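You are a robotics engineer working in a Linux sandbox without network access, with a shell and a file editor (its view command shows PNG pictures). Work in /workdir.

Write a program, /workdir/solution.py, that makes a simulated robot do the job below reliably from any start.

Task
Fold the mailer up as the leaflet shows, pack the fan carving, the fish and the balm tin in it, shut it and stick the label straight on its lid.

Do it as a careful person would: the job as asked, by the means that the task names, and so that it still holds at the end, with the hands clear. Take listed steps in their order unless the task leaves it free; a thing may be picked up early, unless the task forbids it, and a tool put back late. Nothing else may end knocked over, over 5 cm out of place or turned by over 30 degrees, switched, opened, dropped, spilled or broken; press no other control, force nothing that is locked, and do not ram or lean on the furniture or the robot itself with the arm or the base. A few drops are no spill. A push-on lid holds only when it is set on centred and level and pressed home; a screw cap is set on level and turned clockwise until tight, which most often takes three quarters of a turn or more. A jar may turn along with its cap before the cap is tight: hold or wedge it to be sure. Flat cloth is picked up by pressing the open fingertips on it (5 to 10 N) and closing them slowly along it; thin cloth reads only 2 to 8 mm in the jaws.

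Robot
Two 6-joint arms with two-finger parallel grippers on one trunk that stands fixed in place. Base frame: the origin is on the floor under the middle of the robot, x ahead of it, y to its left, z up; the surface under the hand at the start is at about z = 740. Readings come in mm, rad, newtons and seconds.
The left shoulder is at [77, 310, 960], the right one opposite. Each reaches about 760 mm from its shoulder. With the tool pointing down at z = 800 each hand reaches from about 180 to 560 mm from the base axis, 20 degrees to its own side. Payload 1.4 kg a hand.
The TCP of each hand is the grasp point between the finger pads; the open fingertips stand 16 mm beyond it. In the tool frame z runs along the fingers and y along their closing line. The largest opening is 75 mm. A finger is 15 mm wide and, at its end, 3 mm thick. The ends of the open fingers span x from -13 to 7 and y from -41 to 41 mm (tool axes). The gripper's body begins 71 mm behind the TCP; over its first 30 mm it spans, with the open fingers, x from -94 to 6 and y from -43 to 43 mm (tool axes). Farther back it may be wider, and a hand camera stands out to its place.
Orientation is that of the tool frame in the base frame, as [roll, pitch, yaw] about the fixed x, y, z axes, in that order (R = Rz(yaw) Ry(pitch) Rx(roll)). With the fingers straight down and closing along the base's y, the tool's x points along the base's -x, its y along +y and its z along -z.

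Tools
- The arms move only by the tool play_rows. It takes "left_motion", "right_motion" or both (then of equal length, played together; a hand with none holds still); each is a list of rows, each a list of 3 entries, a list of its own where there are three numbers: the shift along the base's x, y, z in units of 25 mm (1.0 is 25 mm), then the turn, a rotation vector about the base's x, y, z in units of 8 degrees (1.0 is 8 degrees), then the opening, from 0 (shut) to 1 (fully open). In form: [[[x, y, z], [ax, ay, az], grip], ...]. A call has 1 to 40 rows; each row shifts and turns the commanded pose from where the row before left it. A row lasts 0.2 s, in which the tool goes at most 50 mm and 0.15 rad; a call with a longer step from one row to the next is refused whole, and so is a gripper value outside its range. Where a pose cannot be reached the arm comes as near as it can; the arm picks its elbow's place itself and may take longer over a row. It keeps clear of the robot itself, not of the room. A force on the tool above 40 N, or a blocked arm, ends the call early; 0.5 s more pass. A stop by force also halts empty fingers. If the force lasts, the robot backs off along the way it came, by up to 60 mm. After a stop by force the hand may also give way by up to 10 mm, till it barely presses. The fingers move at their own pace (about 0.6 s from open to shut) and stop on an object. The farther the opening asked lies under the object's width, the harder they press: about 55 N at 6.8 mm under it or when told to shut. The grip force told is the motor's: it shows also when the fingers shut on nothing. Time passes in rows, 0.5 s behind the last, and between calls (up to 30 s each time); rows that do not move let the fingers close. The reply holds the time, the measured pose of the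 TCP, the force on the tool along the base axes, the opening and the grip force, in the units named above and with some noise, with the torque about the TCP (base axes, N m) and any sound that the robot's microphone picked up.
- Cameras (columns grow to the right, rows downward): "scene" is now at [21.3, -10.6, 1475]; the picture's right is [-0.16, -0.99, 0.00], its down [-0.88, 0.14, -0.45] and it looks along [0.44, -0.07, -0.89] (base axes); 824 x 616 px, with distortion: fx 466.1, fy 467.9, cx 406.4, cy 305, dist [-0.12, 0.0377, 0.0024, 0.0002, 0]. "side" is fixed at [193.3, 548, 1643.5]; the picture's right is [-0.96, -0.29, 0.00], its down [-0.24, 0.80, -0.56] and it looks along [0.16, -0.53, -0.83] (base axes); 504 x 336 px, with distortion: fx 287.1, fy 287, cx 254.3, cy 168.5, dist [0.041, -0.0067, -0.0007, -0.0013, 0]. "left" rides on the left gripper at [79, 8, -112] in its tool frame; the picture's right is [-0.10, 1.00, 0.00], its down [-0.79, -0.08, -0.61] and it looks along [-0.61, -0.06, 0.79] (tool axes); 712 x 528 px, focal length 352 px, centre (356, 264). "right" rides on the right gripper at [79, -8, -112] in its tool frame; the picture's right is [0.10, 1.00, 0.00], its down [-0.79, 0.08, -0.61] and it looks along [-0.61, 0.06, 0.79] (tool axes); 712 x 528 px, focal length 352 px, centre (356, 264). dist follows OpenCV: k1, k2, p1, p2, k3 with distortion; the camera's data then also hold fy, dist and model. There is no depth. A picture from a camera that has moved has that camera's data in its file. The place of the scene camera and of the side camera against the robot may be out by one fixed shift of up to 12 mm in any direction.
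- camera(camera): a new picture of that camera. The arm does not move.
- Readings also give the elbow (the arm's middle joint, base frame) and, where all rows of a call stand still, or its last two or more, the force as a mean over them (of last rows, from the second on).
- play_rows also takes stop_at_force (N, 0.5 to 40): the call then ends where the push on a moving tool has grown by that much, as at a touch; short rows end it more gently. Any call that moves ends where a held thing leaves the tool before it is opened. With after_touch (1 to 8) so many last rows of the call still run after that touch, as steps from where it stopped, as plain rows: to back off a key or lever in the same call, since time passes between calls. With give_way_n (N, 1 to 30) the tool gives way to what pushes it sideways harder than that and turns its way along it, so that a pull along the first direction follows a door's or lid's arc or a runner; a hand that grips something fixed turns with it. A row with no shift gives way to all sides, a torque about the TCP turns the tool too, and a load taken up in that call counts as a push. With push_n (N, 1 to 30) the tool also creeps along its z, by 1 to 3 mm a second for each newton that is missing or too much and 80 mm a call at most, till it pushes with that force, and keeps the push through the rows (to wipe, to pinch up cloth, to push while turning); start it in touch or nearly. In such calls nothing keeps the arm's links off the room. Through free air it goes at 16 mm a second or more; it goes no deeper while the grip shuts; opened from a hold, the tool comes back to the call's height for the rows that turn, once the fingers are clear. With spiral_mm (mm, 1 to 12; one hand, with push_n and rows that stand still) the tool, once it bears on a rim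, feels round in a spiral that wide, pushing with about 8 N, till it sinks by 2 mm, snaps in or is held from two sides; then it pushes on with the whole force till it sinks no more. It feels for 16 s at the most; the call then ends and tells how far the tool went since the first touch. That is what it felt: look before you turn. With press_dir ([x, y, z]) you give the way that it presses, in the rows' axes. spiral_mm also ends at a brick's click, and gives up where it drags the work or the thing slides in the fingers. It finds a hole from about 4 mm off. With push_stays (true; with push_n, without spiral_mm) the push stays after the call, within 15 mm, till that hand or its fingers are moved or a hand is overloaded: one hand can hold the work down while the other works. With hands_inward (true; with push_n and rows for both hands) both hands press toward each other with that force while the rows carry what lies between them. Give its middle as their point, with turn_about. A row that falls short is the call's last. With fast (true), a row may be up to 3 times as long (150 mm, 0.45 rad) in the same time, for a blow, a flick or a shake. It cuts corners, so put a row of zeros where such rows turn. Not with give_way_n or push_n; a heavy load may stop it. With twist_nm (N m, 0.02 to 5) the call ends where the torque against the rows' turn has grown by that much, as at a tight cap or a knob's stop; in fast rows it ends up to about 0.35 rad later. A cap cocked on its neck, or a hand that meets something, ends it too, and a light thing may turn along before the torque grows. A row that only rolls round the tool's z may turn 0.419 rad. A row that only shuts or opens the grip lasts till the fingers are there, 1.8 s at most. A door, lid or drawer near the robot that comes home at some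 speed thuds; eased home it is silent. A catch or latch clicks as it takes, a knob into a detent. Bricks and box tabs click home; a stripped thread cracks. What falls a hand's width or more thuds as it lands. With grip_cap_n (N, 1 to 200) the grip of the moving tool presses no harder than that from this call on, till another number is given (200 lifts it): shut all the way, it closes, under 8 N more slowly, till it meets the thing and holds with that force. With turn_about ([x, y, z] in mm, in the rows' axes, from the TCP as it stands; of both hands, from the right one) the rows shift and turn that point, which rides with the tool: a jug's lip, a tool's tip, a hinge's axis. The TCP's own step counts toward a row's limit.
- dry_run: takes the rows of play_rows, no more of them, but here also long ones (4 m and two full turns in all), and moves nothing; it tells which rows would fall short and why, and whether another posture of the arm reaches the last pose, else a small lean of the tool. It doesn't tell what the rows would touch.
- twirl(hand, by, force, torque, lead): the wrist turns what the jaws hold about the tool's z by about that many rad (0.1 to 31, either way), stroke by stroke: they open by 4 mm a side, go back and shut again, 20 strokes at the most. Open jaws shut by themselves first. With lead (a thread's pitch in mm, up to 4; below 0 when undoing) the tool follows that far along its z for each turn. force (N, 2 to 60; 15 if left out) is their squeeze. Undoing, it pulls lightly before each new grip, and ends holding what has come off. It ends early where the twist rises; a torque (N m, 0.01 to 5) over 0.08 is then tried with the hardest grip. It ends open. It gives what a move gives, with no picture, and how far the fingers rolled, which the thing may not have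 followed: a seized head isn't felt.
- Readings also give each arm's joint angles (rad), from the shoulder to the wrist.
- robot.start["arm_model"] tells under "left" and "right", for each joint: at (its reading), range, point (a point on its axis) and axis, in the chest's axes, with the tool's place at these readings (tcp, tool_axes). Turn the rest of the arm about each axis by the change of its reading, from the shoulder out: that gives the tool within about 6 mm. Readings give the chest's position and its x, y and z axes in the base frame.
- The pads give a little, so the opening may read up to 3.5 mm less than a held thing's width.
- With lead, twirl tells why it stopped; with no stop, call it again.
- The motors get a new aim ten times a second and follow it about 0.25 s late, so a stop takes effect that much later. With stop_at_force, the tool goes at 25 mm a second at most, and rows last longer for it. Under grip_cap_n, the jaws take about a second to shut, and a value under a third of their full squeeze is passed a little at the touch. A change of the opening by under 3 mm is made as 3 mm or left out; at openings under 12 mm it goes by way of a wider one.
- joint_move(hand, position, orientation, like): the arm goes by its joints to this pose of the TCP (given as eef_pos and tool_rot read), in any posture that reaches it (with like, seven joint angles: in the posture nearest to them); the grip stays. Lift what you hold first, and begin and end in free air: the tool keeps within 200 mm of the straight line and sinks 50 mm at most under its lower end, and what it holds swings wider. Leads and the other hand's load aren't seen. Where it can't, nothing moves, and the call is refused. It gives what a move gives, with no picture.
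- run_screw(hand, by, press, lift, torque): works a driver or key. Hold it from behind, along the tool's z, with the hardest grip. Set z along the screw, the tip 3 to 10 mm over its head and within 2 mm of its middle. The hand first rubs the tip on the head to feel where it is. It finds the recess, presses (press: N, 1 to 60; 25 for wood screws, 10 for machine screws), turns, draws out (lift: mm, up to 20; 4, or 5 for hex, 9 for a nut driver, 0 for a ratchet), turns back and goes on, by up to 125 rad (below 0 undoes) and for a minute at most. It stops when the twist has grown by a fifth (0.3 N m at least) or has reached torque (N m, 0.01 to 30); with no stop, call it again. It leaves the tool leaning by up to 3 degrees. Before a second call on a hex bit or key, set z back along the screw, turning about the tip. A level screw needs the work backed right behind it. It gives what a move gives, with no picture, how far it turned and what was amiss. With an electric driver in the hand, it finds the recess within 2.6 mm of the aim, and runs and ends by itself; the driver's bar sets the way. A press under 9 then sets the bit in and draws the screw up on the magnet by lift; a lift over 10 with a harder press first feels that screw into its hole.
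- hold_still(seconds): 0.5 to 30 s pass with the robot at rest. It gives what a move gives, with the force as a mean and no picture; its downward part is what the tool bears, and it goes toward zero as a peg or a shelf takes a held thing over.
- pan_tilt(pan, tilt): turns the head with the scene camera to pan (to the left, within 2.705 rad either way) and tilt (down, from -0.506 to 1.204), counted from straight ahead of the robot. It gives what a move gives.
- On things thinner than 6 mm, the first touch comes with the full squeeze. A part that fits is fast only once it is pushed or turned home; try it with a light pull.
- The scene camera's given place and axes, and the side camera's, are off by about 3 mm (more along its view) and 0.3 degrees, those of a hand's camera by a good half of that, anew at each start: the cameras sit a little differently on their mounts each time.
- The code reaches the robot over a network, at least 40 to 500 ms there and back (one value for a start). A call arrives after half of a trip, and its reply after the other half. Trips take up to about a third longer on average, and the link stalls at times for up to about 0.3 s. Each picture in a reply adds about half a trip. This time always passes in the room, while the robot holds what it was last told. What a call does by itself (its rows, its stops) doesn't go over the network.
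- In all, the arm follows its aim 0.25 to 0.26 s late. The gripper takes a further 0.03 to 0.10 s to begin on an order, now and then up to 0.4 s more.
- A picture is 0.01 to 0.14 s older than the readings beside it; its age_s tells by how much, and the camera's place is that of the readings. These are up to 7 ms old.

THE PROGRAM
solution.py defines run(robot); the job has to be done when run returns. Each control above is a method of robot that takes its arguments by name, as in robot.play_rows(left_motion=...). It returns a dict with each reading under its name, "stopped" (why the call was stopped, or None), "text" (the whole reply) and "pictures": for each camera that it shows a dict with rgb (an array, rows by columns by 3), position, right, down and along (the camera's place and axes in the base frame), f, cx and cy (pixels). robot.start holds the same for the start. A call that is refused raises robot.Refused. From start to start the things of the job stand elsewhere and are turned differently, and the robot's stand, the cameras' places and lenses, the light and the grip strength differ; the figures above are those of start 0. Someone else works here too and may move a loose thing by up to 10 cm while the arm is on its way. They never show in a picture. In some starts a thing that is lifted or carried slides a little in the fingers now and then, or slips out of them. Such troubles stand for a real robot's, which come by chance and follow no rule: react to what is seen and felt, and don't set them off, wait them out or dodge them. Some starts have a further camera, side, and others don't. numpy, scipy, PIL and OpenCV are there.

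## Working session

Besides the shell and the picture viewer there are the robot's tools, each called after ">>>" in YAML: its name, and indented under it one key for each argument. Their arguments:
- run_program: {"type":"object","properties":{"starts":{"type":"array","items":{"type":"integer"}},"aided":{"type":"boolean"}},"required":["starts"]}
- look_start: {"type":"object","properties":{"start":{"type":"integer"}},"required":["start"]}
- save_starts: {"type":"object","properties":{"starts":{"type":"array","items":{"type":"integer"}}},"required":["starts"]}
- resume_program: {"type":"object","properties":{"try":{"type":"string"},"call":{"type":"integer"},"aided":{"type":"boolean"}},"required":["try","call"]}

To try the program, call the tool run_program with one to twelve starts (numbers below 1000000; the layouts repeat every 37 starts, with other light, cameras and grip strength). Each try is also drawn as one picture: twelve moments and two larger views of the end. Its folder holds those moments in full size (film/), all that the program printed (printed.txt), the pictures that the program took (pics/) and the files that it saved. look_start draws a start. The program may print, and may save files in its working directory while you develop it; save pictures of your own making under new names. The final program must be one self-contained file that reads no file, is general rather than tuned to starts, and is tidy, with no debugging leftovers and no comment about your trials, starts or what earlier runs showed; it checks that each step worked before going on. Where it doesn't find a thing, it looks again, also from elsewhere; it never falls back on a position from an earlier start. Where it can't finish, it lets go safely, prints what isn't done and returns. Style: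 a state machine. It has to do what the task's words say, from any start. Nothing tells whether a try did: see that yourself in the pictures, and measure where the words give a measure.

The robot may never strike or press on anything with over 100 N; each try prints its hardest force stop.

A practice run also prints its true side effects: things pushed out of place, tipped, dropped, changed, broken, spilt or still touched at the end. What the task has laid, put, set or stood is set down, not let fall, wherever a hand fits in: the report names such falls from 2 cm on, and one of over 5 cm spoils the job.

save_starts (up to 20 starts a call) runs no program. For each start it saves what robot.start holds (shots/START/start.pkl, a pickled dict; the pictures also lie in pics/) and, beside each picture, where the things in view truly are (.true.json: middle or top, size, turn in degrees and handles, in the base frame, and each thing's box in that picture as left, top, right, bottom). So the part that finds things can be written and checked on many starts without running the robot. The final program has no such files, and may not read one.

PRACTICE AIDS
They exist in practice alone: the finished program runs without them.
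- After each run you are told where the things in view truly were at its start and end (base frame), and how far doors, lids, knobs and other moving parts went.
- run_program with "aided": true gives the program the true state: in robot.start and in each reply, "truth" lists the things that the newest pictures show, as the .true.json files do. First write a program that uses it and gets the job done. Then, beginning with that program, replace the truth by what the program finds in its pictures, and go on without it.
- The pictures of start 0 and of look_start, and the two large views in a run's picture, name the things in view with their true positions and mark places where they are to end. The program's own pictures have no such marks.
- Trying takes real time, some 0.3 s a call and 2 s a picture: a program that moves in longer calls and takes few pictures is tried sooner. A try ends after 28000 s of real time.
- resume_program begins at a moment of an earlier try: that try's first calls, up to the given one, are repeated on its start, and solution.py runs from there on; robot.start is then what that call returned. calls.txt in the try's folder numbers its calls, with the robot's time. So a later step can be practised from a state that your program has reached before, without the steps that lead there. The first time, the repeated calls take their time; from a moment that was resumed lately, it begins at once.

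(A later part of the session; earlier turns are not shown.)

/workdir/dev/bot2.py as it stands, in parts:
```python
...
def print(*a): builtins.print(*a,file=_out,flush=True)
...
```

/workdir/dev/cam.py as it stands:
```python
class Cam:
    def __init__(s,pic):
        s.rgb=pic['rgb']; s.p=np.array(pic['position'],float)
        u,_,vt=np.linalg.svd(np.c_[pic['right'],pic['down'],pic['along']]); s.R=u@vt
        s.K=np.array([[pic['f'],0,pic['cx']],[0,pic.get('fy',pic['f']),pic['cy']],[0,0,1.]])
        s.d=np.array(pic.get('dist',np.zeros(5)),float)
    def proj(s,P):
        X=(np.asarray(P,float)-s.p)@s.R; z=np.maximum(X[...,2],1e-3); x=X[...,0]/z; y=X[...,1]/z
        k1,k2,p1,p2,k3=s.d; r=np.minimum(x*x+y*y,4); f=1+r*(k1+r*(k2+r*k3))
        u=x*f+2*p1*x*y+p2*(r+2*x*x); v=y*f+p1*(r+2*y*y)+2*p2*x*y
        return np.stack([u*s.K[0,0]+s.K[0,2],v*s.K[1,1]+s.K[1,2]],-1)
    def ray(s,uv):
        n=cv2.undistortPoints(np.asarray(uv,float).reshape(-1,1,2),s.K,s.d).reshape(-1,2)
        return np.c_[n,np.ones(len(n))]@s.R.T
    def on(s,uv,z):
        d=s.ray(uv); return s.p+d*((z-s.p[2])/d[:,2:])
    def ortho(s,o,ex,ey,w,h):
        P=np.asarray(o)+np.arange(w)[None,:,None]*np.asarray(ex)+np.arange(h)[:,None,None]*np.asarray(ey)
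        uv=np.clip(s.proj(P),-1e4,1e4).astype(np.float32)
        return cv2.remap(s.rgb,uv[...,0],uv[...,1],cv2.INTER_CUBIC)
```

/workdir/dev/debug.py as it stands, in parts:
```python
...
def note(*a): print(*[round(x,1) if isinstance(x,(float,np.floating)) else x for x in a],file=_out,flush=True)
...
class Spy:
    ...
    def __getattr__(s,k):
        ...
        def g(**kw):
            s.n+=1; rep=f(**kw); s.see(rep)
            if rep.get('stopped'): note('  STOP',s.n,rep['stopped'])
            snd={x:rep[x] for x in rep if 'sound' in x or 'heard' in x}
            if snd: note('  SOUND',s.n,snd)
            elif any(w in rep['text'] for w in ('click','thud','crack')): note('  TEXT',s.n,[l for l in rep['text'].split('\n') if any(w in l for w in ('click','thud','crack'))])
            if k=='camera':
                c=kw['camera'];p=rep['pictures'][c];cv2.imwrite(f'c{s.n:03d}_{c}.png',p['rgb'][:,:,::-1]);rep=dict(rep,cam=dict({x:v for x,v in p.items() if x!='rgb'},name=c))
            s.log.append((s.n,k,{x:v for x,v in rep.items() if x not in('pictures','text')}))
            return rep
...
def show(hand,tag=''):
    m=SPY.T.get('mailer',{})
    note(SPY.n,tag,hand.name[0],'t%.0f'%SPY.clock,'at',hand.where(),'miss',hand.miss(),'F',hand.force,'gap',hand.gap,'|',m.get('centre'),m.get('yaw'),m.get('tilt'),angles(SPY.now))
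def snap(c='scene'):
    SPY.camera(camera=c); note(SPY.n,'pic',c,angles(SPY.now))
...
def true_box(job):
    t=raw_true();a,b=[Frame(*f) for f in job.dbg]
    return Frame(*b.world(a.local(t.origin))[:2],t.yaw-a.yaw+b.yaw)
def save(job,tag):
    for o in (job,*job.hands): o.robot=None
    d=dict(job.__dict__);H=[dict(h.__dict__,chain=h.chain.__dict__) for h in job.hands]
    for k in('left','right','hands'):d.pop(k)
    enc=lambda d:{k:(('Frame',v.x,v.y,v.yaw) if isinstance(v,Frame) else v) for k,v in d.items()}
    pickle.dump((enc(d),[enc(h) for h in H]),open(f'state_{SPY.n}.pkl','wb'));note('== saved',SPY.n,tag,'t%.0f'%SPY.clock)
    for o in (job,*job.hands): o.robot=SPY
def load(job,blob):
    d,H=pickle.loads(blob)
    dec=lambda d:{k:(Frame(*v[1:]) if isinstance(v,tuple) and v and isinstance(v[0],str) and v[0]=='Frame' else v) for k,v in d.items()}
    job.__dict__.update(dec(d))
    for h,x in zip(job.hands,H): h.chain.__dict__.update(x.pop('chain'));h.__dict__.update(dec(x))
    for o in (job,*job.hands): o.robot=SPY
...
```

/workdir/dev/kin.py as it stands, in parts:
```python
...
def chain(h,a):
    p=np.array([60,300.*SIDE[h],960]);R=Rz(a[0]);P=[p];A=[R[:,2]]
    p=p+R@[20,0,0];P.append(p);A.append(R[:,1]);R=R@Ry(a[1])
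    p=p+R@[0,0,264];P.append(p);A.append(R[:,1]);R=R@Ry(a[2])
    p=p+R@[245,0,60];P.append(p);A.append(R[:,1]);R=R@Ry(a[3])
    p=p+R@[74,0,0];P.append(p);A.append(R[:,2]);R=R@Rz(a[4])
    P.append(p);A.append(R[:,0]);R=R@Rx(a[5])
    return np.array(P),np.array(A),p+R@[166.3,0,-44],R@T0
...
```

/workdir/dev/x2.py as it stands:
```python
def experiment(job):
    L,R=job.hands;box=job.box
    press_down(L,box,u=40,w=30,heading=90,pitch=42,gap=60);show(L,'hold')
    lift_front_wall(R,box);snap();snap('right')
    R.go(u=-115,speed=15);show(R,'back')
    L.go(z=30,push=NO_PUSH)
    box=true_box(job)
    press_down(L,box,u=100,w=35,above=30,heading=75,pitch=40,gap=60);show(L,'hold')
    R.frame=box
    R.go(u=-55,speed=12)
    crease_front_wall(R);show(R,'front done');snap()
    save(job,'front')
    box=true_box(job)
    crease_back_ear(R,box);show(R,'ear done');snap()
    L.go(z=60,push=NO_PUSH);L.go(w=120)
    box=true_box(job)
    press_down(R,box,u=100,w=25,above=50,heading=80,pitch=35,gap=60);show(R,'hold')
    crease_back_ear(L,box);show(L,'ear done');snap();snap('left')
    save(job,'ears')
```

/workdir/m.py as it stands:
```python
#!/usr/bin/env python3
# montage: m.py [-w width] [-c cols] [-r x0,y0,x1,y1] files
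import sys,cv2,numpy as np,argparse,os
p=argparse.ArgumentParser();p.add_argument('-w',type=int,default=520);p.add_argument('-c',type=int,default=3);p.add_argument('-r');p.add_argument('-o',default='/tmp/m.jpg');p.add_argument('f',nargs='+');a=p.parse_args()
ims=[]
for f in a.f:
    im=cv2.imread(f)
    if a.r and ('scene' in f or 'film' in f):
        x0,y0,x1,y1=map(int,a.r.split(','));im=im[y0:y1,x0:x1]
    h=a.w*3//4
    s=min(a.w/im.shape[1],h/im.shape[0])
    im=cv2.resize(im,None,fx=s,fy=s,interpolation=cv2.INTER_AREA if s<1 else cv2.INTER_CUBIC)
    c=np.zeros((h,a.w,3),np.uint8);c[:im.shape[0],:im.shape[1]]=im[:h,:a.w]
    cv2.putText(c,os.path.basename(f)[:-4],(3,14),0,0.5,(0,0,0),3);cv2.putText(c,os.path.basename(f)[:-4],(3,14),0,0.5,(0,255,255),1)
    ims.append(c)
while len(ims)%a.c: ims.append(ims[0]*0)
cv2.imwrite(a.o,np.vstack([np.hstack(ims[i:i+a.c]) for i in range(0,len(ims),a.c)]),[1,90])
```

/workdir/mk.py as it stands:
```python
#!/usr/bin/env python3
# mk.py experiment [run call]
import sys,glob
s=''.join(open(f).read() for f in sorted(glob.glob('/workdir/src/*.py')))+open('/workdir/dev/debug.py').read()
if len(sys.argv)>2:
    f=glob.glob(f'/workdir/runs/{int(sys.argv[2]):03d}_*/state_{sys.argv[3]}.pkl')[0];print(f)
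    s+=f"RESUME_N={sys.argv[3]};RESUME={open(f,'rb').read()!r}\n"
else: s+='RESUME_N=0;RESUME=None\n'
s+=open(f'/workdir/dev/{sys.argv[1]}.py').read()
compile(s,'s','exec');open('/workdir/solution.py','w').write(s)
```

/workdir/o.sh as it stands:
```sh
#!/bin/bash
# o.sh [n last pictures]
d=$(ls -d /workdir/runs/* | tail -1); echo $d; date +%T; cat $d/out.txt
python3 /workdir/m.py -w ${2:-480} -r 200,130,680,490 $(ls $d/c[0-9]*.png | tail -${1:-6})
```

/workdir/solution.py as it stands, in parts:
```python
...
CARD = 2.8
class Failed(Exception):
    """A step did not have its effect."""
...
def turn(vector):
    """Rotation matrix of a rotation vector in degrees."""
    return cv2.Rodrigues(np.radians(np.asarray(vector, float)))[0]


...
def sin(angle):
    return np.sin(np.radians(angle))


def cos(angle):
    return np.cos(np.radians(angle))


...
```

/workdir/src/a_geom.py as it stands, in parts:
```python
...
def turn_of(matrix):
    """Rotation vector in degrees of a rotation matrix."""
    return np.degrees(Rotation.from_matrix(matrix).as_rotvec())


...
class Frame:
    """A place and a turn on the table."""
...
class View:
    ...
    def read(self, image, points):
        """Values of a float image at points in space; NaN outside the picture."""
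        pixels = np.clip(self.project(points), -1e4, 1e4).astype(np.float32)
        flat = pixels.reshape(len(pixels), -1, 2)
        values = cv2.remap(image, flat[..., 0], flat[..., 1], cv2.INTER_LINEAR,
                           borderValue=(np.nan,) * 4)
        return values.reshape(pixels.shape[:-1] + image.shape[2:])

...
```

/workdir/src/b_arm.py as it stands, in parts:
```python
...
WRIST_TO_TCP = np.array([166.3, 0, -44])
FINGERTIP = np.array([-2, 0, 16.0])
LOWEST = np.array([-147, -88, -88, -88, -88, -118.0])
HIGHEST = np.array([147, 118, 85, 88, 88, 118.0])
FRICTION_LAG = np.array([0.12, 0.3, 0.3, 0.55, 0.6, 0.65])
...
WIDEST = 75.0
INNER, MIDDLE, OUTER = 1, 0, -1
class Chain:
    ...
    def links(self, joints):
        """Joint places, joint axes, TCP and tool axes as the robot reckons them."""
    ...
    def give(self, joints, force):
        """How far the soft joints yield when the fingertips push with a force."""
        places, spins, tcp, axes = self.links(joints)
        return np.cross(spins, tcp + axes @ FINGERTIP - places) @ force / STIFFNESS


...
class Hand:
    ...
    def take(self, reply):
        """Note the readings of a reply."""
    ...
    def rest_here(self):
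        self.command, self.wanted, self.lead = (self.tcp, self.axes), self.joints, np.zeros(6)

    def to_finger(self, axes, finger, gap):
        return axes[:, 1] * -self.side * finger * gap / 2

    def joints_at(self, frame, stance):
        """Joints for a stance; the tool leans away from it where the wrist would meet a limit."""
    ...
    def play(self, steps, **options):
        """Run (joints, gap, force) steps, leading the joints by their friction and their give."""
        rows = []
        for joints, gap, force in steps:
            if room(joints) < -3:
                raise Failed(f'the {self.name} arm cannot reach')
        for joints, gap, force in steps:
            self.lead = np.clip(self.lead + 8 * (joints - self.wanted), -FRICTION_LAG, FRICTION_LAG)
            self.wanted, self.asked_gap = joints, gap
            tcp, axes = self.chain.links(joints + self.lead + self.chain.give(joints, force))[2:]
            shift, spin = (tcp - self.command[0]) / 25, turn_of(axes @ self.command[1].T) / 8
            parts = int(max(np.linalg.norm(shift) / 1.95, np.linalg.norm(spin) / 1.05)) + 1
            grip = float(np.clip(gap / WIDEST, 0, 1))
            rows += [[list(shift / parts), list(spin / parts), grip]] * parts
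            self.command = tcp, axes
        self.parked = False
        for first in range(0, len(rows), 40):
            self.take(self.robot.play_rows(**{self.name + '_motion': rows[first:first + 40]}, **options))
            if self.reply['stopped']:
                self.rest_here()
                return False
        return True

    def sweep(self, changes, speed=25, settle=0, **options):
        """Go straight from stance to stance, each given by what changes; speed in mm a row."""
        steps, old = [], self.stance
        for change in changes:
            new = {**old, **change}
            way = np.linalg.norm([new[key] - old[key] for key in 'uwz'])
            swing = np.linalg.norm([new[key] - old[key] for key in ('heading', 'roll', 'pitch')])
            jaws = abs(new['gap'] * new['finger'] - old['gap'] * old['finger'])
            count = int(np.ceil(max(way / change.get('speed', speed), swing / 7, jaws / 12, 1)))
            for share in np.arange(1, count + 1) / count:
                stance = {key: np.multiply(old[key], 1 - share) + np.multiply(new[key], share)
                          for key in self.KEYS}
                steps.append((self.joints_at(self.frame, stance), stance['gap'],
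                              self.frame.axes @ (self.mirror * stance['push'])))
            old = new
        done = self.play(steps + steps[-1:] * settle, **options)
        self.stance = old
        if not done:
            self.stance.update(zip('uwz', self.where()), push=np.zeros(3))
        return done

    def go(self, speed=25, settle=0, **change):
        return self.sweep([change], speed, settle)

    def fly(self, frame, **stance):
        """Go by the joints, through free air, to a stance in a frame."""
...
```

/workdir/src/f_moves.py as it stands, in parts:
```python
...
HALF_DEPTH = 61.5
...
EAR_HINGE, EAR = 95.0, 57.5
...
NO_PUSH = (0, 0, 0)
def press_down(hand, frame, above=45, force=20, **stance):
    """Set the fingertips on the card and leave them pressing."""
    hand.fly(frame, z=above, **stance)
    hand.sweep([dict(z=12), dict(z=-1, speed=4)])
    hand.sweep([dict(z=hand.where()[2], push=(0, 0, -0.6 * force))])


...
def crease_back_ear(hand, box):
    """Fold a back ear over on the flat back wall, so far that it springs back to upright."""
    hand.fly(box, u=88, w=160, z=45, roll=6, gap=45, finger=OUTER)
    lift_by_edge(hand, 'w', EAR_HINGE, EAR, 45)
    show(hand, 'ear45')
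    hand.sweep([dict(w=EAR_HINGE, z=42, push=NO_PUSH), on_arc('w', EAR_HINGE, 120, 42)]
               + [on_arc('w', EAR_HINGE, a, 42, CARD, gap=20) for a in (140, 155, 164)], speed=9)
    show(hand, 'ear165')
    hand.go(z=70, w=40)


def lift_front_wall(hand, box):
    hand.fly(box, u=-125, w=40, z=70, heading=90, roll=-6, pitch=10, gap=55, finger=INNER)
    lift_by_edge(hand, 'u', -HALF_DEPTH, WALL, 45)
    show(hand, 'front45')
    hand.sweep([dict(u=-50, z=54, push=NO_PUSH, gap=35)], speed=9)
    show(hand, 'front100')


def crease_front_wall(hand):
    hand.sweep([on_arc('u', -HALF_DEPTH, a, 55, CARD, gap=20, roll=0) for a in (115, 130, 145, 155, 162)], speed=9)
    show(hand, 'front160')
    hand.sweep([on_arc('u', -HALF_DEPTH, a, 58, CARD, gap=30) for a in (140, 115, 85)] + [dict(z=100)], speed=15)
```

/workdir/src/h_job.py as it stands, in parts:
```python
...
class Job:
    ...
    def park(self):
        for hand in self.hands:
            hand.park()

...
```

View /tmp/m.jpg

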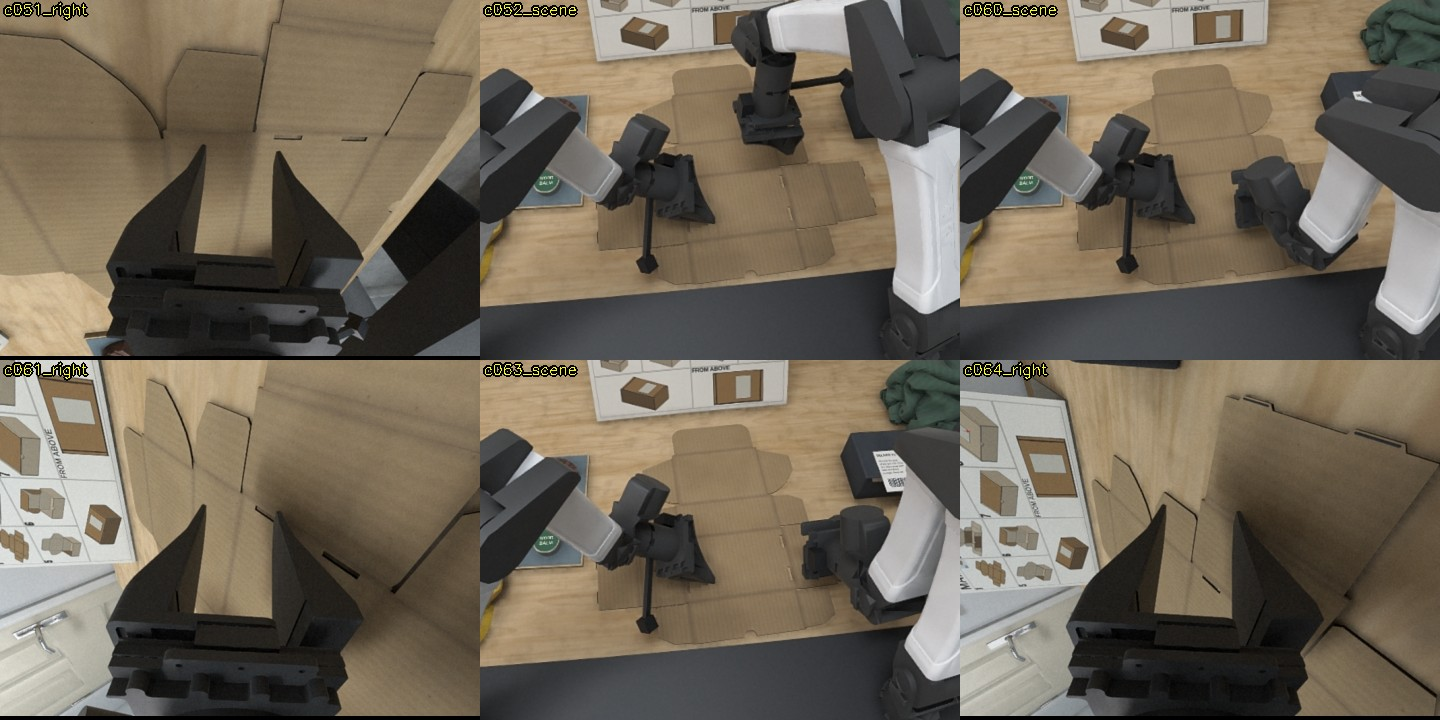

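```bash
cd /workdir; python3 - <<'E'
import pickle
L=pickle.load(open('runs/015_start28/log.pkl','rb'))
print(L[-1][2].keys())
for n,k,r in L:
    h='left' if n<46 else 'right'
    print(n,r[h+'_eef_pos'],r[h+'_wrist_force'],r['left_wrist_force'],r['stopped'],r['clock'])
E
python3 m.py -w 480 $(ls runs/015_start28/film/*|sed -n '2p;5p;8p;11p;13p;14p'); ls runs/015_start28/film
```

```text
dict_keys(['stopped', 'clock', 'left_eef_pos', 'left_tool_rot', 'left_wrist_force', 'left_moment', 'left_finger_gap', 'left_finger_force', 'left_joint angles', 'left_elbow', 'right_eef_pos', 'right_tool_rot', 'right_wrist_force', 'right_moment', 'right_finger_gap', 'right_finger_force', 'right_joint angles', 'right_elbow', "right joints allow a turn about the tool's z of", 'chest position', 'chest axes', 'head pan, tilt', 'truth'])
43 [376.8, -71.5, 789.2] [-3.0, 2.4, 1.5] [-3.0, 2.4, 1.5] None 70.3
44 [378.8, -78.1, 751.9] [-4.1, 7.3, 14.1] [-4.1, 7.3, 14.1] None 72.1
45 [379.3, -77.3, 752.7] [2.9, -1.7, 4.9] [2.9, -1.7, 4.9] None 73.0
46 [239.5, -170.1, 826.4] [3.6, 2.5, -0.7] [3.5, -3.6, 3.7] None 77.3
47 [220.7, -175.2, 770.8] [0.0, -0.7, 1.7] [2.8, -3.3, 4.1] None 78.5
48 [223.6, -172.7, 760.0] [-1.8, -1.4, 23.1] [2.6, -3.8, 4.5] None 80.1
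49 [252.1, -162.8, 770.1] [-2.3, -0.8, 0.2] [3.0, -2.6, 5.3] None 81.9
50 [251.4, -163.6, 788.6] [0.1, 0.4, -3.5] [2.8, -2.7, 5.2] None 83.8
51 [228.7, -171.4, 778.7] [0.6, -1.0, 1.1] [2.7, -2.8, 4.8] None 84.6
52 [225.5, -174.0, 760.9] [-1.3, -1.7, 10.1] [2.4, -2.6, 3.9] None 86.2
53 [255.9, -162.2, 771.5] [-3.2, -0.6, 1.3] [3.1, -1.9, 5.9] None 88.0
54 [255.5, -162.3, 790.5] [-0.3, -0.2, -2.5] [1.9, -1.8, 5.9] None 89.9
55 [229.5, -170.8, 780.6] [1.4, 1.8, -2.0] [2.4, -1.6, 4.8] None 90.7
56 [225.8, -172.9, 776.7] [0.7, 0.1, 2.9] [2.1, -2.4, 4.5] None 91.5
57 [258.4, -160.9, 804.0] [-2.2, -1.3, 0.9] [1.8, -1.6, 4.3] None 93.3
58 [256.5, -161.6, 822.2] [0.7, -0.3, -3.2] [2.6, -2.6, 5.7] None 95.1
59 [223.8, -174.3, 795.3] [-0.1, -0.2, 1.2] [2.2, -2.4, 5.8] None 96.2
60 [224.4, -172.5, 793.6] [0.0, 0.1, 2.3] [1.7, -2.9, 5.8] None 97.0
61 [258.3, -161.4, 836.7] [-2.7, -2.1, 0.4] [1.5, -1.5, 5.1] None 99.0
62 [256.8, -162.9, 855.6] [0.7, -0.2, -2.2] [1.5, -1.9, 5.7] None 100.8
00_66s.png
01_66s.png
02_66s.png
03_72s.png
04_77s.png
05_84s.png
06_84s.png
07_90s.png
08_95s.png
09_101s.png
10_101s.png
11_101s.png
```

View /tmp/m.jpg

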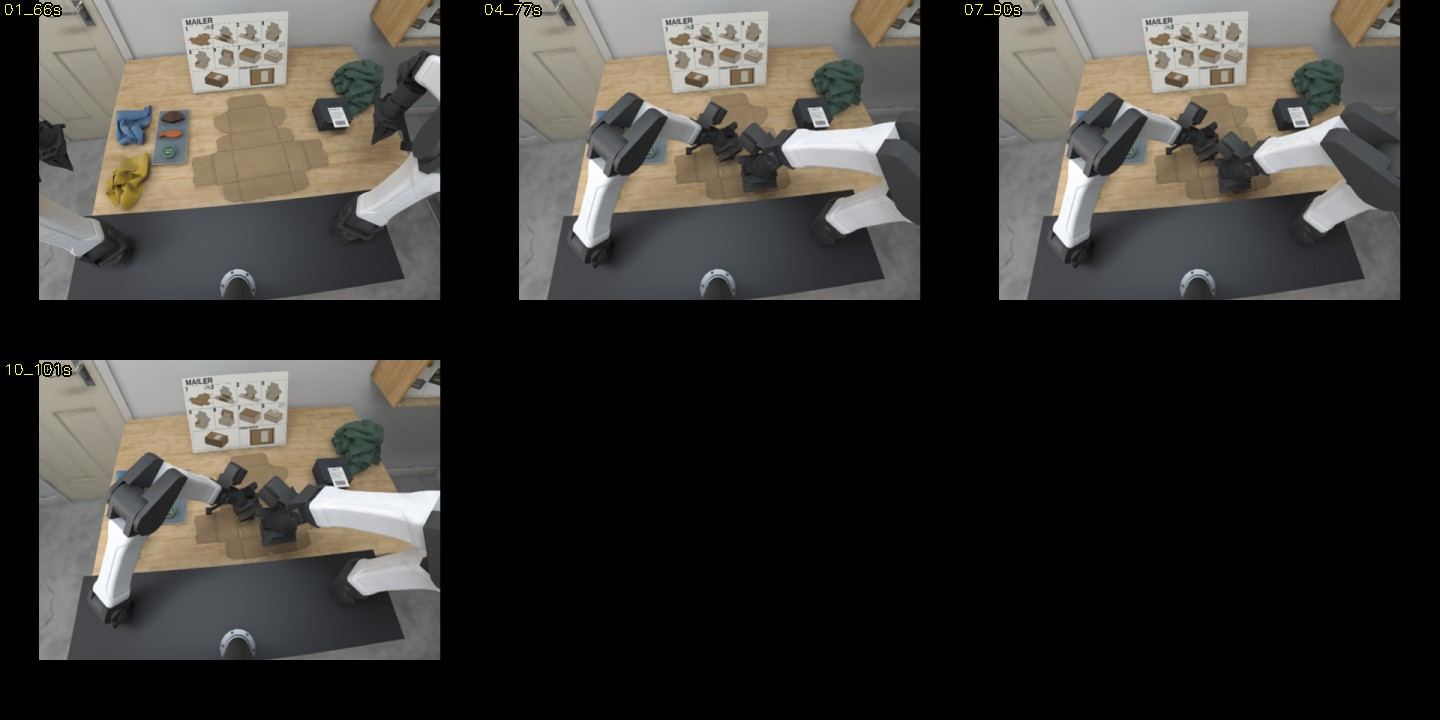

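```bash
cd /workdir; python3 - <<'E'
s=open('dev/debug.py').read()
s=s.replace("if x not in('pictures','text')","if x!='pictures'")
open('dev/debug.py','w').write(s)
s=open('src/b_arm.py').read()
s=s.replace("FINGERTIP = np.array([-2, 0, 16.0])","FINGERTIP = np.array([-2, 0, 16.0])\nFINGERTIP_HALF_WIDTH = 7.5")
s=s.replace("""        return axes[:, 1] * -self.side * finger * gap / 2
""","""        \"\"\"From the middle of the fingertips to the working point, at the height of its lower corner.\"\"\"
        return axes[:, 1] * -self.side * finger * gap / 2 - [0, 0, FINGERTIP_HALF_WIDTH * abs(axes[2, 0])]
""")
open('src/b_arm.py','w').write(s)
s=open('src/f_moves.py').read()
s=s.replace("dict(z=-1, speed=4)","dict(z=1, speed=4)")
open('src/f_moves.py','w').write(s)
s=open('dev/x2.py').read()
s=s.replace("    press_down(L,box,u=40,","""    def dry(h,*sts):
        rows=[];c=h.command
        for st in sts:
            j=h.joints_at(Frame(0,-100),{**h.PLAIN,**st});t,a=h.chain.links(j)[2:]
            rows.append([list((t-c[0])/25),list(turn_of(a@c[1].T)/8),st.get('gap',0)/75]);c=t,a
        r=SPY.dry_run(**{h.name+'_motion':rows});note(sts[-1],t,r['text'][:700])
    for k in (dict(z=0,heading=90,gap=55),dict(z=60,heading=90,gap=55),dict(z=20,heading=0,pitch=30)):
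        dry(R,*[dict(u=u,w=40,**k) for u in [380]+list(range(300 if 'pitch' in k else 260,150,-20))][:6])
    press_down(L,box,u=40,""")
open('dev/x2.py','w').write(s)
E
./mk.py x2 13 42
```

```text
/workdir/runs/013_start28/state_42.pkl
```

>>> resume_program:
  try: "013_start28"
  call: 42
  aided: true

```text
start 28: the program ran to its end; ended at 101 s after 23 calls; force stops 0; side effects: parcel is still touched; parcel back is still touched; picture: runs/016_start28/film.png
truly, at the start (base frame, mm): mailer middle [341.0, -122.0, 741.0], turned -86.0 degrees; fan carving middle [563.0, 209.0, 757.0], turned -92.0 degrees; mailer inside top [345.0, -122.0, 743.0], turned -86.0 degrees; fish middle [483.0, 213.0, 757.0], turned -92.0 degrees; balm tin middle [403.0, 215.0, 757.0], turned -92.0 degrees; label middle [462.0, -435.0, 815.0], turned -90.0 degrees; mailer front wall middle [243.0, -130.0, 741.0], turned to 0.0 degrees (shut 90.0, open 0.0); mailer back wall middle [439.0, -115.0, 741.0], turned to -0.0 degrees (shut 90.0, open 0.0); mailer right outer wall middle [351.0, -257.0, 741.0], turned to 0.0 degrees (shut 90.0, open 0.0); mailer left outer wall middle [331.0, 12.0, 741.0], turned to 0.0 degrees (shut 90.0, open 0.0); yellow duster middle [308.0, 366.0, 758.0], its own corners [[218.0, 404.0, 741.0], [199.0, 359.0, 741.0], [398.0, 365.0, 741.0], [348.0, 435.0, 743.0]], 31% lying open; mailer right front ear middle [253.0, -252.0, 741.0], turned to -0.0 degrees (shut 90.0, open 0.0); mailer left front ear middle [235.0, -7.0, 741.0], turned to -0.0 degrees (shut 90.0, open 0.0); mailer right back ear middle [446.0, -238.0, 741.0], turned to 0.0 degrees (shut 90.0, open 0.0); mailer left back ear middle [428.0, 7.0,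 741.0], turned to 0.0 degrees (shut 90.0, open 0.0); mailer right wall top middle [354.0, -297.0, 741.0], turned to 0.0 degrees (shut 90.0, open 0.0)
truly, at the end (base frame, mm): mailer middle [343.0, -126.0, 741.0], turned -86.0 degrees; fan carving middle [563.0, 209.0, 757.0], turned -92.0 degrees; mailer inside top [347.0, -125.0, 743.0], turned -86.0 degrees; fish middle [483.0, 213.0, 757.0], turned -92.0 degrees; balm tin middle [403.0, 215.0, 757.0], turned -92.0 degrees; label middle [462.0, -435.0, 815.0], turned -90.0 degrees; mailer back wall middle [441.0, -119.0, 741.0], turned to 0.0 degrees (shut 90.0, open 0.0); mailer left outer wall middle [333.0, 9.0, 741.0], turned to 0.0 degrees (shut 90.0, open 0.0); mailer left back ear middle [431.0, 4.0, 742.0], turned to 0.0 degrees (shut 90.0, open 0.0); mailer left wall top middle [330.0, 49.0, 742.0], turned to -0.0 degrees (shut 90.0, open 0.0); mailer front wall middle [245.0, -133.0, 742.0], turned to -0.0 degrees (shut 90.0, open 0.0); mailer left front ear middle [238.0, -10.0, 742.0], turned to 0.0 degrees (shut 90.0, open 0.0); mailer right front ear middle [255.0, -255.0, 742.0], turned to -0.0 degrees (shut 90.0, open 0.0); mailer lid middle [537.0, -112.0, 741.0], turned to -0.0 degrees (shut 90.0, open 0.0); mailer left lid wing middle [529.0, 2.0, 742.0], turned to 0.0 degrees (shut 90.0, open 0.0); mailer left inner wall middle [328.0, 88.0, 742.0], turned to -0.0 degrees (shut 90.0, open 0.0)
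truly, parts that move: mailer front wall turns from 90 (shut) to 0 (open) degrees: 0 at the start, 0 to 0 on the way, -0 at the end; mailer back wall turns from 90 (shut) to 0 (open) degrees: -0 at the start, -0 to -0 on the way, 0 at the end; mailer right outer wall turns from 90 (shut) to 0 (open) degrees: 0 at the start, 0 to 0 on the way, 0 at the end; mailer left outer wall turns from 90 (shut) to 0 (open) degrees: 0 at the start, 0 to 0 on the way, 0 at the end; mailer right front ear turns from 90 (shut) to 0 (open) degrees: -0 at the start, -0 to -0 on the way, -0 at the end; mailer left front ear turns from 90 (shut) to 0 (open) degrees: -0 at the start, -0 to -0 on the way, 0 at the end; mailer right back ear turns from 90 (shut) to 0 (open) degrees: 0 at the start, 0 to 0 on the way, 0 at the end; mailer left back ear turns from 90 (shut) to 0 (open) degrees: 0 at the start, 0 to 0 on the way, 0 at the end
```

```bash
cd /workdir; ./o.sh 2>&1; python3 - <<'E'
import pickle,glob
L=pickle.load(open(sorted(glob.glob('/workdir/runs/*'))[-1]+'/log.pkl','rb'))
for n,k,r in L:
    if k=='play_rows': print(n,repr(r['text'][:r['text'].index('clock')])[:400])
print(L[0][2].keys());print(L[5][2]['text'][:1200])
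E
```

```text
/workdir/runs/016_start28
09:31:46
{'u': 180, 'w': 40, 'z': 0, 'heading': 90, 'gap': 55} [ 162.9 -132.6  753.2] right hand would fall short: row 5, 6 (row 5: the arm would meet the robot's body; short by 19.0 mm and 0.0 rad; no clear posture reaches the last pose from here; it does with the tool turned by [0.035, 0.524, 0.017] rad about the base axes)
{'u': 180, 'w': 40, 'z': 60, 'heading': 90, 'gap': 55} [ 163.  -132.6  813.6] right hand would fall short: row 6 (row 6: the arm would meet the robot's body; short by 20.0 mm and 0.0 rad; no clear posture reaches the last pose from here)
{'u': 220, 'w': 40, 'z': 20, 'heading': 0, 'pitch': 30} [ 196.6 -127.7  775.8] right hand would fall short: row 2, 3, 4, 5, 6 (row 2: the arm would meet the robot's body; short by 35.0 mm and 0.0 rad; no clear posture reaches the last pose from here; it does with the tool turned by [-0.297, 0.401, -0.157] rad about the base axes)
48 hold l t73 at [38.6 28.9  2.1] miss [-1.4 -1.1 -1. ] F [ 1.2 -0.5  9.9] gap 59.6 | [343.0, -126.0, 741.0] -86.0 0 
53 lift 3.5 r t84 at [-112.6   34.8   28.9] miss [20.2 -5.2  9.6] F [-0.3  0.2 -3.6] gap 55.1 | [343.0, -126.0, 741.0] -86.0 0 
57 lift 20.2 r t89 at [-107.8   33.4   64.2] miss [25.  -6.6 28.2] F [-1.9  0.2 -1.5] gap 55.1 | [343.0, -126.0, 741.0] -86.0 0 
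61 lift 31.3 r t95 at [-107.9   33.9   86.3] miss [24.9 -6.1 39.2] F [-0.9  1.4 -3.6] gap 55.1 | [343.0, -126.0, 741.0] -86.0 0 
65 lift 47.3 r t101 at [-108.5   33.8  117.6] miss [24.2 -6.2 54.5] F [ 1.   0.1 -2.7] gap 55.1 | [343.0, -126.0, 741.0] -86.0 0 
Traceback (most recent call last):
  File "solution.py", line 648, in run
    try: experiment(job)
         ~~~~~~~~~~^^^^^
  File "solution.py", line 663, in experiment
    lift_front_wall(R,box);snap();snap('right')
    ~~~~~~~~~~~~~~~^^^^^^^
  File "solution.py", line 502, in lift_front_wall
    lift_by_edge(hand, 'u', -HALF_DEPTH, WALL, 45)
    ~~~~~~~~~~~~^^^^^^^^^^^^^^^^^^^^^^^^^^^^^^^^^^
  File "solution.py", line 486, in lift_by_edge
    raise Failed('a flap slips off the finger')
<run_path>.Failed: a flap slips off the finger

ls: cannot access '/workdir/runs/016_start28/c[0-9]*.png': No such file or directory
usage: m.py [-h] [-w W] [-c C] [-r R] [-o O] f [f ...]
m.py: error: the following arguments are required: f
46 ''
47 ''
48 ''
49 ''
50 ''
51 ''
52 ''
53 ''
54 ''
55 ''
56 ''
57 ''
58 ''
59 ''
60 ''
61 ''
62 ''
63 ''
64 ''
65 ''
dict_keys(['stopped', 'text', 'right hand would fall short', 'truth'])
clock: 73.1
left_eef_pos: [377.1, -72.5, 752.5]
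left_tool_rot: [-3.075, 0.724, 1.674]
left_wrist_force: [1.2, -0.5, 9.9]
left_moment: [-0.02, -0.05, 0.08]
left_finger_gap: 59.6
left_finger_force: 0.1
left_joint angles: [0.745, 0.815, 0.0, 1.744, 0.04, 1.061, -0.604]
left_elbow: [215.8, 156.0, 1141.0]
right_eef_pos: [288.9, -447.1, 934.3]
right_tool_rot: [3.135, 0.014, 2.729]
right_wrist_force: [1.7, -1.4, 0.0]
right_moment: [-0.01, 0.0, -0.05]
right_finger_gap: 0.0
right_finger_force: 39.0
right_joint angles: [-0.553, 0.168, 0.0, 1.822, 1.138, 1.562, -0.141]
right_elbow: [115.0, -334.2, 1219.8]
left joints allow a turn about the tool's z of: [1.396, -2.793]
chest position: [-0.0, -0.1, 960.1]
chest axes: [[1.0, 0.0, 0.0002], [0.0, 1.0, -0.0001], [-0.0002, 0.0001, 1.0]]
head pan, tilt: [-0.099, 1.08]
```

```bash
cd /workdir; cat > dev/x3.py <<'E'
import re
def experiment(job):
    L,R=job.hands;job.park()
    def rows(h,F,sts):
        rows=[];c=h.command
        for st in sts:
            j=h.joints_at(F,{**h.PLAIN,**st});t,a=h.chain.links(j)[2:]
            rows.append([list((t-c[0])/25),list(turn_of(a@c[1].T)/8),st.get('gap',0)/75]);c=t,a
        return rows
    def first(r):
        m=re.search(r'\(row (\d+): ([^;]*)',r['text']);return (int(m[1])-1,m[2][-12:]) if m else (-1,'')
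    for k in [dict(heading=90,gap=55),dict(heading=90,gap=0),dict(heading=90,gap=75,roll=-6,pitch=10),dict(heading=90,pitch=42,gap=55),dict(heading=75,pitch=42,gap=55),dict(pitch=0),dict(pitch=15),dict(pitch=30),dict(pitch=45),dict(pitch=60),dict(pitch=20,roll=40),dict(heading=110)]:
        out=[]
        for z in (0,30,60,100,150):
            xs=np.arange(420,140,-8)
            i,why=first(SPY.dry_run(right_motion=rows(R,Frame(0,-40),[dict(u=400,w=100,z=200,pitch=20)]+[dict(u=x,w=40,z=z,**k) for x in xs])))
            out.append(f'{z}:{xs[max(i-2,0)] if i>=0 else "-"}{"" if "body" in why else why}')
        note(k,*out)
    for a,b in [(dict(u=0,z=0,heading=90),dict(u=0,z=0,heading=90)),(dict(u=0,z=0,heading=90,pitch=42),dict(u=0,z=0,heading=90,pitch=42)),(dict(u=0,z=0),dict(u=0,z=0)),(dict(u=0,z=0,gap=75),dict(u=0,z=0,gap=75)),(dict(u=0,z=0,heading=90,pitch=42,gap=60),dict(u=0,z=15,gap=20)),(dict(u=0,z=0,heading=90,pitch=42,gap=60),dict(u=0,z=15,gap=55,pitch=25))]:
        ws=np.arange(230,-60,-8)
        r=SPY.dry_run(left_motion=rows(L,Frame(380,0),[dict(w=0,**a)]*len(ws)),right_motion=rows(R,Frame(380,0),[dict(w=w,**b) for w in ws]))
        i,why=first(r);note(a,b,ws[i-1],why)
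E
./mk.py x3
```

```text
(no output)
```

>>> run_program:
  starts: [30]
  aided: true

```text
start 30: the program ran to its end; ended at 30 s after 68 calls; force stops 0; side effects: none; picture: runs/017_start30/film.png
truly, at the start (base frame, mm): mailer middle [265.0, -17.0, 741.0], turned -91.0 degrees; fan carving middle [500.0, 315.0, 757.0], turned -90.0 degrees; mailer inside top [269.0, -17.0, 743.0], turned -91.0 degrees; fish middle [420.0, 316.0, 757.0], turned -90.0 degrees; balm tin middle [340.0, 315.0, 757.0], turned -90.0 degrees; label middle [412.0, -335.0, 815.0], turned -90.0 degrees; mailer back wall middle [363.0, -19.0, 741.0], turned to -0.0 degrees (shut 90.0, open 0.0); order board middle [420.0, 315.0, 744.0], turned -90.0 degrees; mailer left inner wall middle [270.0, 197.0, 741.0], turned to 0.0 degrees (shut 90.0, open 0.0); mailer right outer wall middle [261.0, -152.0, 741.0], turned to 0.0 degrees (shut 90.0, open 0.0); mailer front wall middle [167.0, -14.0, 741.0], turned to 0.0 degrees (shut 90.0, open 0.0); mailer right back ear middle [358.0, -142.0, 741.0], turned to 0.0 degrees (shut 90.0, open 0.0); mailer left wall top middle [269.0, 158.0, 741.0], turned to 0.0 degrees (shut 90.0, open 0.0); mailer right front ear middle [165.0, -137.0, 741.0], turned to -0.0 degrees (shut 90.0, open 0.0); mailer right wall top middle [260.0, -191.0, 741.0], turned to 0.0 degrees (shut 90.0, open 0.0); mailer left back ear middle [365.0, 103.0, 741.0], turned to 0.0 degrees (shut 90.0, open 0.0)
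truly, at the end (base frame, mm): mailer middle [265.0, -17.0, 741.0], turned -91.0 degrees; fan carving middle [500.0, 315.0, 757.0], turned -90.0 degrees; mailer inside top [269.0, -17.0, 743.0], turned -91.0 degrees; fish middle [420.0, 316.0, 757.0], turned -90.0 degrees; balm tin middle [340.0, 315.0, 757.0], turned -90.0 degrees; label middle [412.0, -335.0, 815.0], turned -90.0 degrees; yellow duster middle [258.0, 466.0, 758.0], its own corners [[168.0, 504.0, 741.0], [149.0, 459.0, 741.0], [348.0, 465.0, 741.0], [298.0, 535.0, 743.0]], 31% lying open; label feeder middle [450.0, -335.0, 777.0], turned -90.0 degrees; blue duster middle [483.0, 474.0, 755.0], its own corners [[460.0, 467.0, 746.0], [415.0, 442.0, 741.0], [594.0, 446.0, 741.0], [590.0, 570.0, 741.0]], 35% lying open; order board middle [420.0, 315.0, 744.0], turned -90.0 degrees; mailer right inner wall middle [259.0, -231.0, 741.0], turned to 0.0 degrees (shut 90.0, open 0.0); mailer left inner wall middle [270.0, 197.0, 741.0], turned to 0.0 degrees (shut 90.0, open 0.0); mailer right wall top middle [260.0, -191.0, 741.0], turned to 0.0 degrees (shut 90.0, open 0.0); mailer left wall top middle [269.0, 158.0, 741.0], turned to 0.0 degrees (shut 90.0, open 0.0); green t-shirt middle [608.0, -509.0, 784.0], its own corners (two of the hem, then the upper outer ends) [[600.0, -416.0, 743.0], [627.0, -520.0, 742.0], [479.0, -429.0, 752.0], [667.0, -441.0, 741.0]], the middle of its top edge [576.0, -620.0, 744.0], 12% lying open; mailer right outer wall middle [261.0, -152.0, 741.0], turned to 0.0 degrees (shut 90.0, open 0.0)
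truly, parts that move: mailer back wall turns from 90 (shut) to 0 (open) degrees: -0 at the start, -0 to -0 on the way, -0 at the end; mailer left inner wall turns from 90 (shut) to 0 (open) degrees: 0 at the start, 0 to 0 on the way, 0 at the end; mailer right outer wall turns from 90 (shut) to 0 (open) degrees: 0 at the start, 0 to 0 on the way, 0 at the end; mailer front wall turns from 90 (shut) to 0 (open) degrees: 0 at the start, 0 to 0 on the way, 0 at the end; mailer right back ear turns from 90 (shut) to 0 (open) degrees: 0 at the start, 0 to 0 on the way, 0 at the end; mailer left wall top turns from 90 (shut) to 0 (open) degrees: 0 at the start, 0 to 0 on the way, 0 at the end; mailer right front ear turns from 90 (shut) to 0 (open) degrees: -0 at the start, -0 to -0 on the way, -0 at the end; mailer right wall top turns from 90 (shut) to 0 (open) degrees: 0 at the start, 0 to 0 on the way, 0 at the end
```

```bash
cd /workdir; ./o.sh 2>/dev/null
```

```text
/workdir/runs/017_start30
09:34:21
{'heading': 90, 'gap': 55} 0:228 30:228 60:220 100:212 150:-
{'heading': 90, 'gap': 0} 0:228 30:228 60:220 100:212 150:-
{'heading': 90, 'gap': 75, 'roll': -6, 'pitch': 10} 0:236 30:236 60:228 100:212 150:-
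{'heading': 90, 'pitch': 42, 'gap': 55} 0:228 30:228 60:228 100:212 150:-
{'heading': 75, 'pitch': 42, 'gap': 55} 0:244 30:244 60:244 100:212 150:-
{'pitch': 0} 0:172 30:172 60:172 100:172 150:-
{'pitch': 15} 0:300 30:196 60:188 100:180 150:-
{'pitch': 30} 0:324 30:324 60:204 100:180 150:-
{'pitch': 45} 0:332 30:340 60:340 100:188 150:-
{'pitch': 60} 0:332 30:324 60:340 100:340 150:164
{'pitch': 20, 'roll': 40} 0:308 30:308 60:300 100:196 150:-
{'heading': 110} 0:252 30:252 60:244 100:212 150:-
{'u': 0, 'z': 0, 'heading': 90} {'u': 0, 'z': 0, 'heading': 90} 222 he other arm
{'u': 0, 'z': 0, 'heading': 90, 'pitch': 42} {'u': 0, 'z': 0, 'heading': 90, 'pitch': 42} -34 he other arm
{'u': 0, 'z': 0} {'u': 0, 'z': 0} 142 he other arm
{'u': 0, 'z': 0, 'gap': 75} {'u': 0, 'z': 0, 'gap': 75} 142 he other arm
{'u': 0, 'z': 0, 'heading': 90, 'pitch': 42, 'gap': 60} {'u': 0, 'z': 15, 'gap': 20} 30 he other arm
{'u': 0, 'z': 0, 'heading': 90, 'pitch': 42, 'gap': 60} {'u': 0, 'z': 15, 'gap': 55, 'pitch': 25} 38 he other arm
```

```bash
cd /workdir; python3 - <<'E'
exec(open('/workdir/dev/kin.py').read());exec(open('/workdir/dev/cam.py').read())
import json
ims=[]
for i in (5,8,11,14,16,19,21,23,24,30):
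    s=pickle.load(open(f'/workdir/shots/{i}/start.pkl','rb'))
    p=json.load(open(f'/workdir/shots/{i}/truth.json'))['pose']
    O=lambda n:Cam(s['pictures'][n]).ortho([800,p[1]+380,741],[0,-2.5,0],[-2.5,0,0],304,260)[:,:,::-1].copy()
    im=O('scene')
    if 'side' in s['pictures']: im=O('side')
    for x in range(200,900,100): cv2.line(im,(0,int((800-x)/2.5)),(304 if x==700 else 10,int((800-x)/2.5)),(0,0,255));cv2.putText(im,str(x),(12,int((800-x)/2.5)+4),0,0.35,(0,0,255))
    cv2.putText(im,str(i),(270,20),0,0.6,(0,0,255))
    ims.append(im)
cv2.imwrite('/tmp/a.jpg',np.vstack([np.hstack(ims[:5]),np.hstack(ims[5:])]))
E
```

```text
(no output)
```

View /tmp/a.jpg

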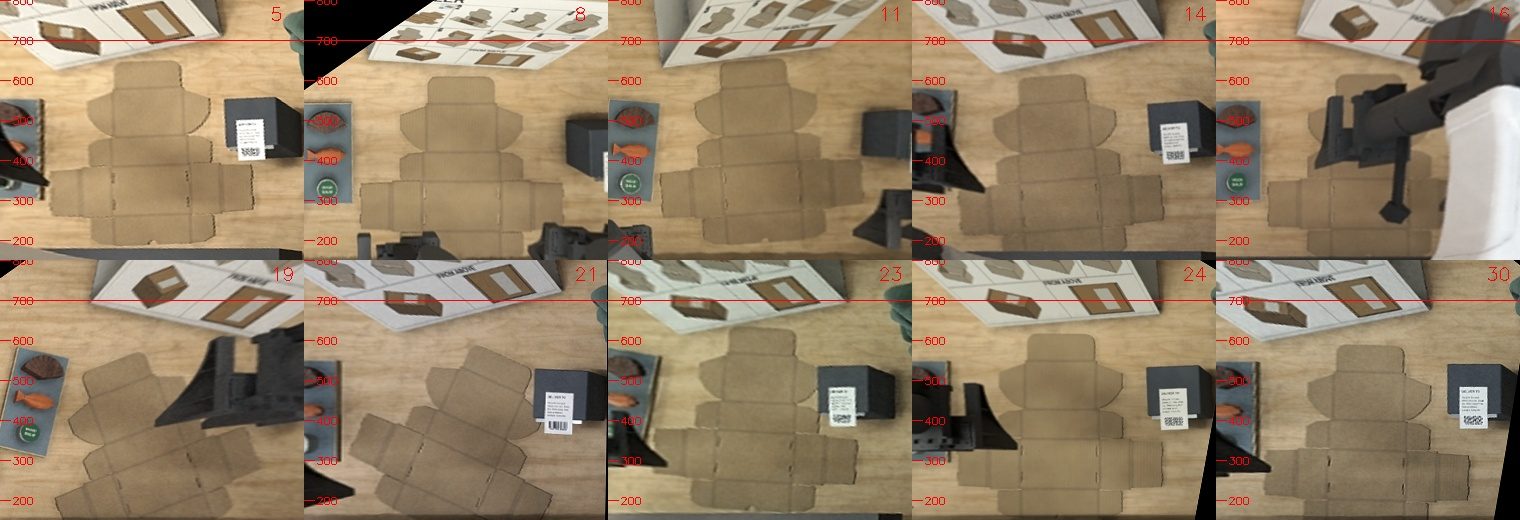

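```bash
cd /workdir; ls -la --time-style=full-iso runs/01[67]*/{solution.py,log.pkl} | awk '{print $7,$9}'; python3 - <<'E'
s=open('src/b_arm.py').read()
a=s.index("        rows = []\n");b=s.index("    def sweep(")
s=s[:a]+'''        rows, states = [], []
        command, wanted, lead = self.command, self.wanted, self.lead
        for joints, gap, force in steps:
            lead, wanted = np.clip(lead + 8 * (joints - wanted), -FRICTION_LAG, FRICTION_LAG), joints
            led = np.clip(joints + lead + self.chain.give(joints, force), LOWEST + 0.5, HIGHEST - 0.5)
            tcp, axes = self.chain.links(led)[2:]
            shift, spin = tcp - command[0], turn_of(axes @ command[1].T)
            parts = int(max(np.linalg.norm(shift) / 49, np.linalg.norm(spin) / 8.4)) + 1
            for _ in range(parts):
                command = command[0] + shift / parts, turn(spin / parts) @ command[1]
                rows.append([list(shift / parts / 25), list(spin / parts / 8), float(np.clip(gap / WIDEST, 0, 1))])
                states.append((command, wanted, lead, gap))
        for first in range(0, len(rows), 40):
            motion = {self.name + '_motion': rows[first:first + 40]}
            shortfall = self.robot.dry_run(**motion)[self.name + ' hand would fall short']
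            if 'short by' in str(shortfall):
                raise Failed(f'the {self.name} hand would fall short: {shortfall}')
            self.take(self.robot.play_rows(**motion, **options))
            self.command, self.wanted, self.lead, self.asked_gap = states[:first + 40][-1]
            self.parked = False
            if self.reply['stopped']:
                self.rest_here()
                return False
        return True

'''+s[b:]
open('src/b_arm.py','w').write(s)
s=open('src/f_moves.py').read()
s=s.replace("hand.fly(box, u=88, w=160, z=45, roll=6, gap=45, finger=OUTER)","hand.fly(box, u=88, w=160, z=45, roll=6, pitch=15, gap=45, finger=OUTER)")
s=s.replace("def lift_front_wall(hand, box):",'''def on_back_ear(wall, pitch, up=40, out=24):
    """The stance on a back ear, so far up its wall and out from it, with the wall at an angle."""
    return dict(u=HALF_DEPTH + up * cos(wall) - out * sin(wall),
                z=CARD / 2 + up * sin(wall) + out * cos(wall) - FINGERTIP_HALF_WIDTH * sin(pitch), pitch=pitch)


def lift_front_wall(hand, box):''')
s=s.replace("u=-125, w=40, z=70, heading=90, roll=-6, pitch=10, gap=55","u=-125, w=45, z=70, heading=90, roll=-4, pitch=25, gap=72")
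open('src/f_moves.py','w').write(s)
s=open('dev/debug.py').read()
s=s.replace("            s.log.append(","            if k!='dry_run': s.log.append(")
open('dev/debug.py','w').write(s)
E
grep -c dry runs/016_start28/calls.txt; tail -2 runs/016_start28/calls.txt
cat > dev/x2.py <<'E'
def experiment(job):
    L,R=job.hands;box=job.box
    press_down(L,box,u=90,w=30,heading=80,pitch=32,gap=60);show(L,'hold')
    crease_back_ear(R,true_box(job));show(R,'ear done');snap()
    L.sweep([dict(z=30,push=NO_PUSH),dict(z=60,w=160)])
    press_down(R,true_box(job),u=90,w=30,above=60,heading=80,pitch=32,gap=60);show(R,'hold')
    crease_back_ear(L,true_box(job));show(L,'ear done');snap()
    save(job,'ears')
    L.go(w=EAR_HINGE,z=80,finger=MIDDLE,roll=0,gap=40,u=101,pitch=5)
    R.go(z=20,push=NO_PUSH)
    press_down(R,true_box(job),u=-10,w=20,above=20,heading=90,pitch=32,gap=60);show(R,'hold')
    L.frame=true_box(job)
    L.go(speed=12,**on_back_ear(0,5));show(L,'on ear');snap('left')
    L.go(gap=0,settle=3);show(L,'grip')
    for a in (20,40,58):
        L.sweep([on_back_ear(x,5+x) for x in np.linspace(a-15,a,4)]);show(L,a)
    snap()
    L.sweep([on_back_ear(x,5+x) for x in np.linspace(52,25,5)]);show(L,25)
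    R.sweep([dict(z=30,push=NO_PUSH),dict(z=120)]);R.park()
    a,b=L.frame,Frame(365,box.y-10,-10)
    L.play([(L.joints_at(Frame(*(np.array([a.x,a.y,a.yaw])*(1-s)+np.array([b.x,b.y,b.yaw])*s)),L.stance),0,np.zeros(3)) for s in np.linspace(0,1,12)])
    L.frame=b;show(L,'moved')
    L.go(gap=30,settle=2);L.go(z=110);t=true_box(job);note(t.x-b.x,t.y-b.y,t.yaw-b.yaw);snap()
    save(job,'moved')
    L.fly(t,u=30,w=20,z=100,heading=90,pitch=30,gap=45)
    press_down(L,t,u=30,w=20,heading=90,pitch=30,gap=45);show(L,'hold')
    lift_front_wall(R,true_box(job));snap()
    R.go(w=70,pitch=40)
    crease_front_wall(R);show(R,'front done');snap()
    save(job,'front')
E
./mk.py x2 13 42
```

```text
09:31:07.662874556 runs/016_start28/log.pkl
09:29:52.366193695 runs/016_start28/solution.py
09:34:07.878882158 runs/017_start30/log.pkl
09:32:41.958150936 runs/017_start30/solution.py
3
64 99.0 s play_rows
65 100.8 s play_rows
/workdir/runs/013_start28/state_42.pkl
```

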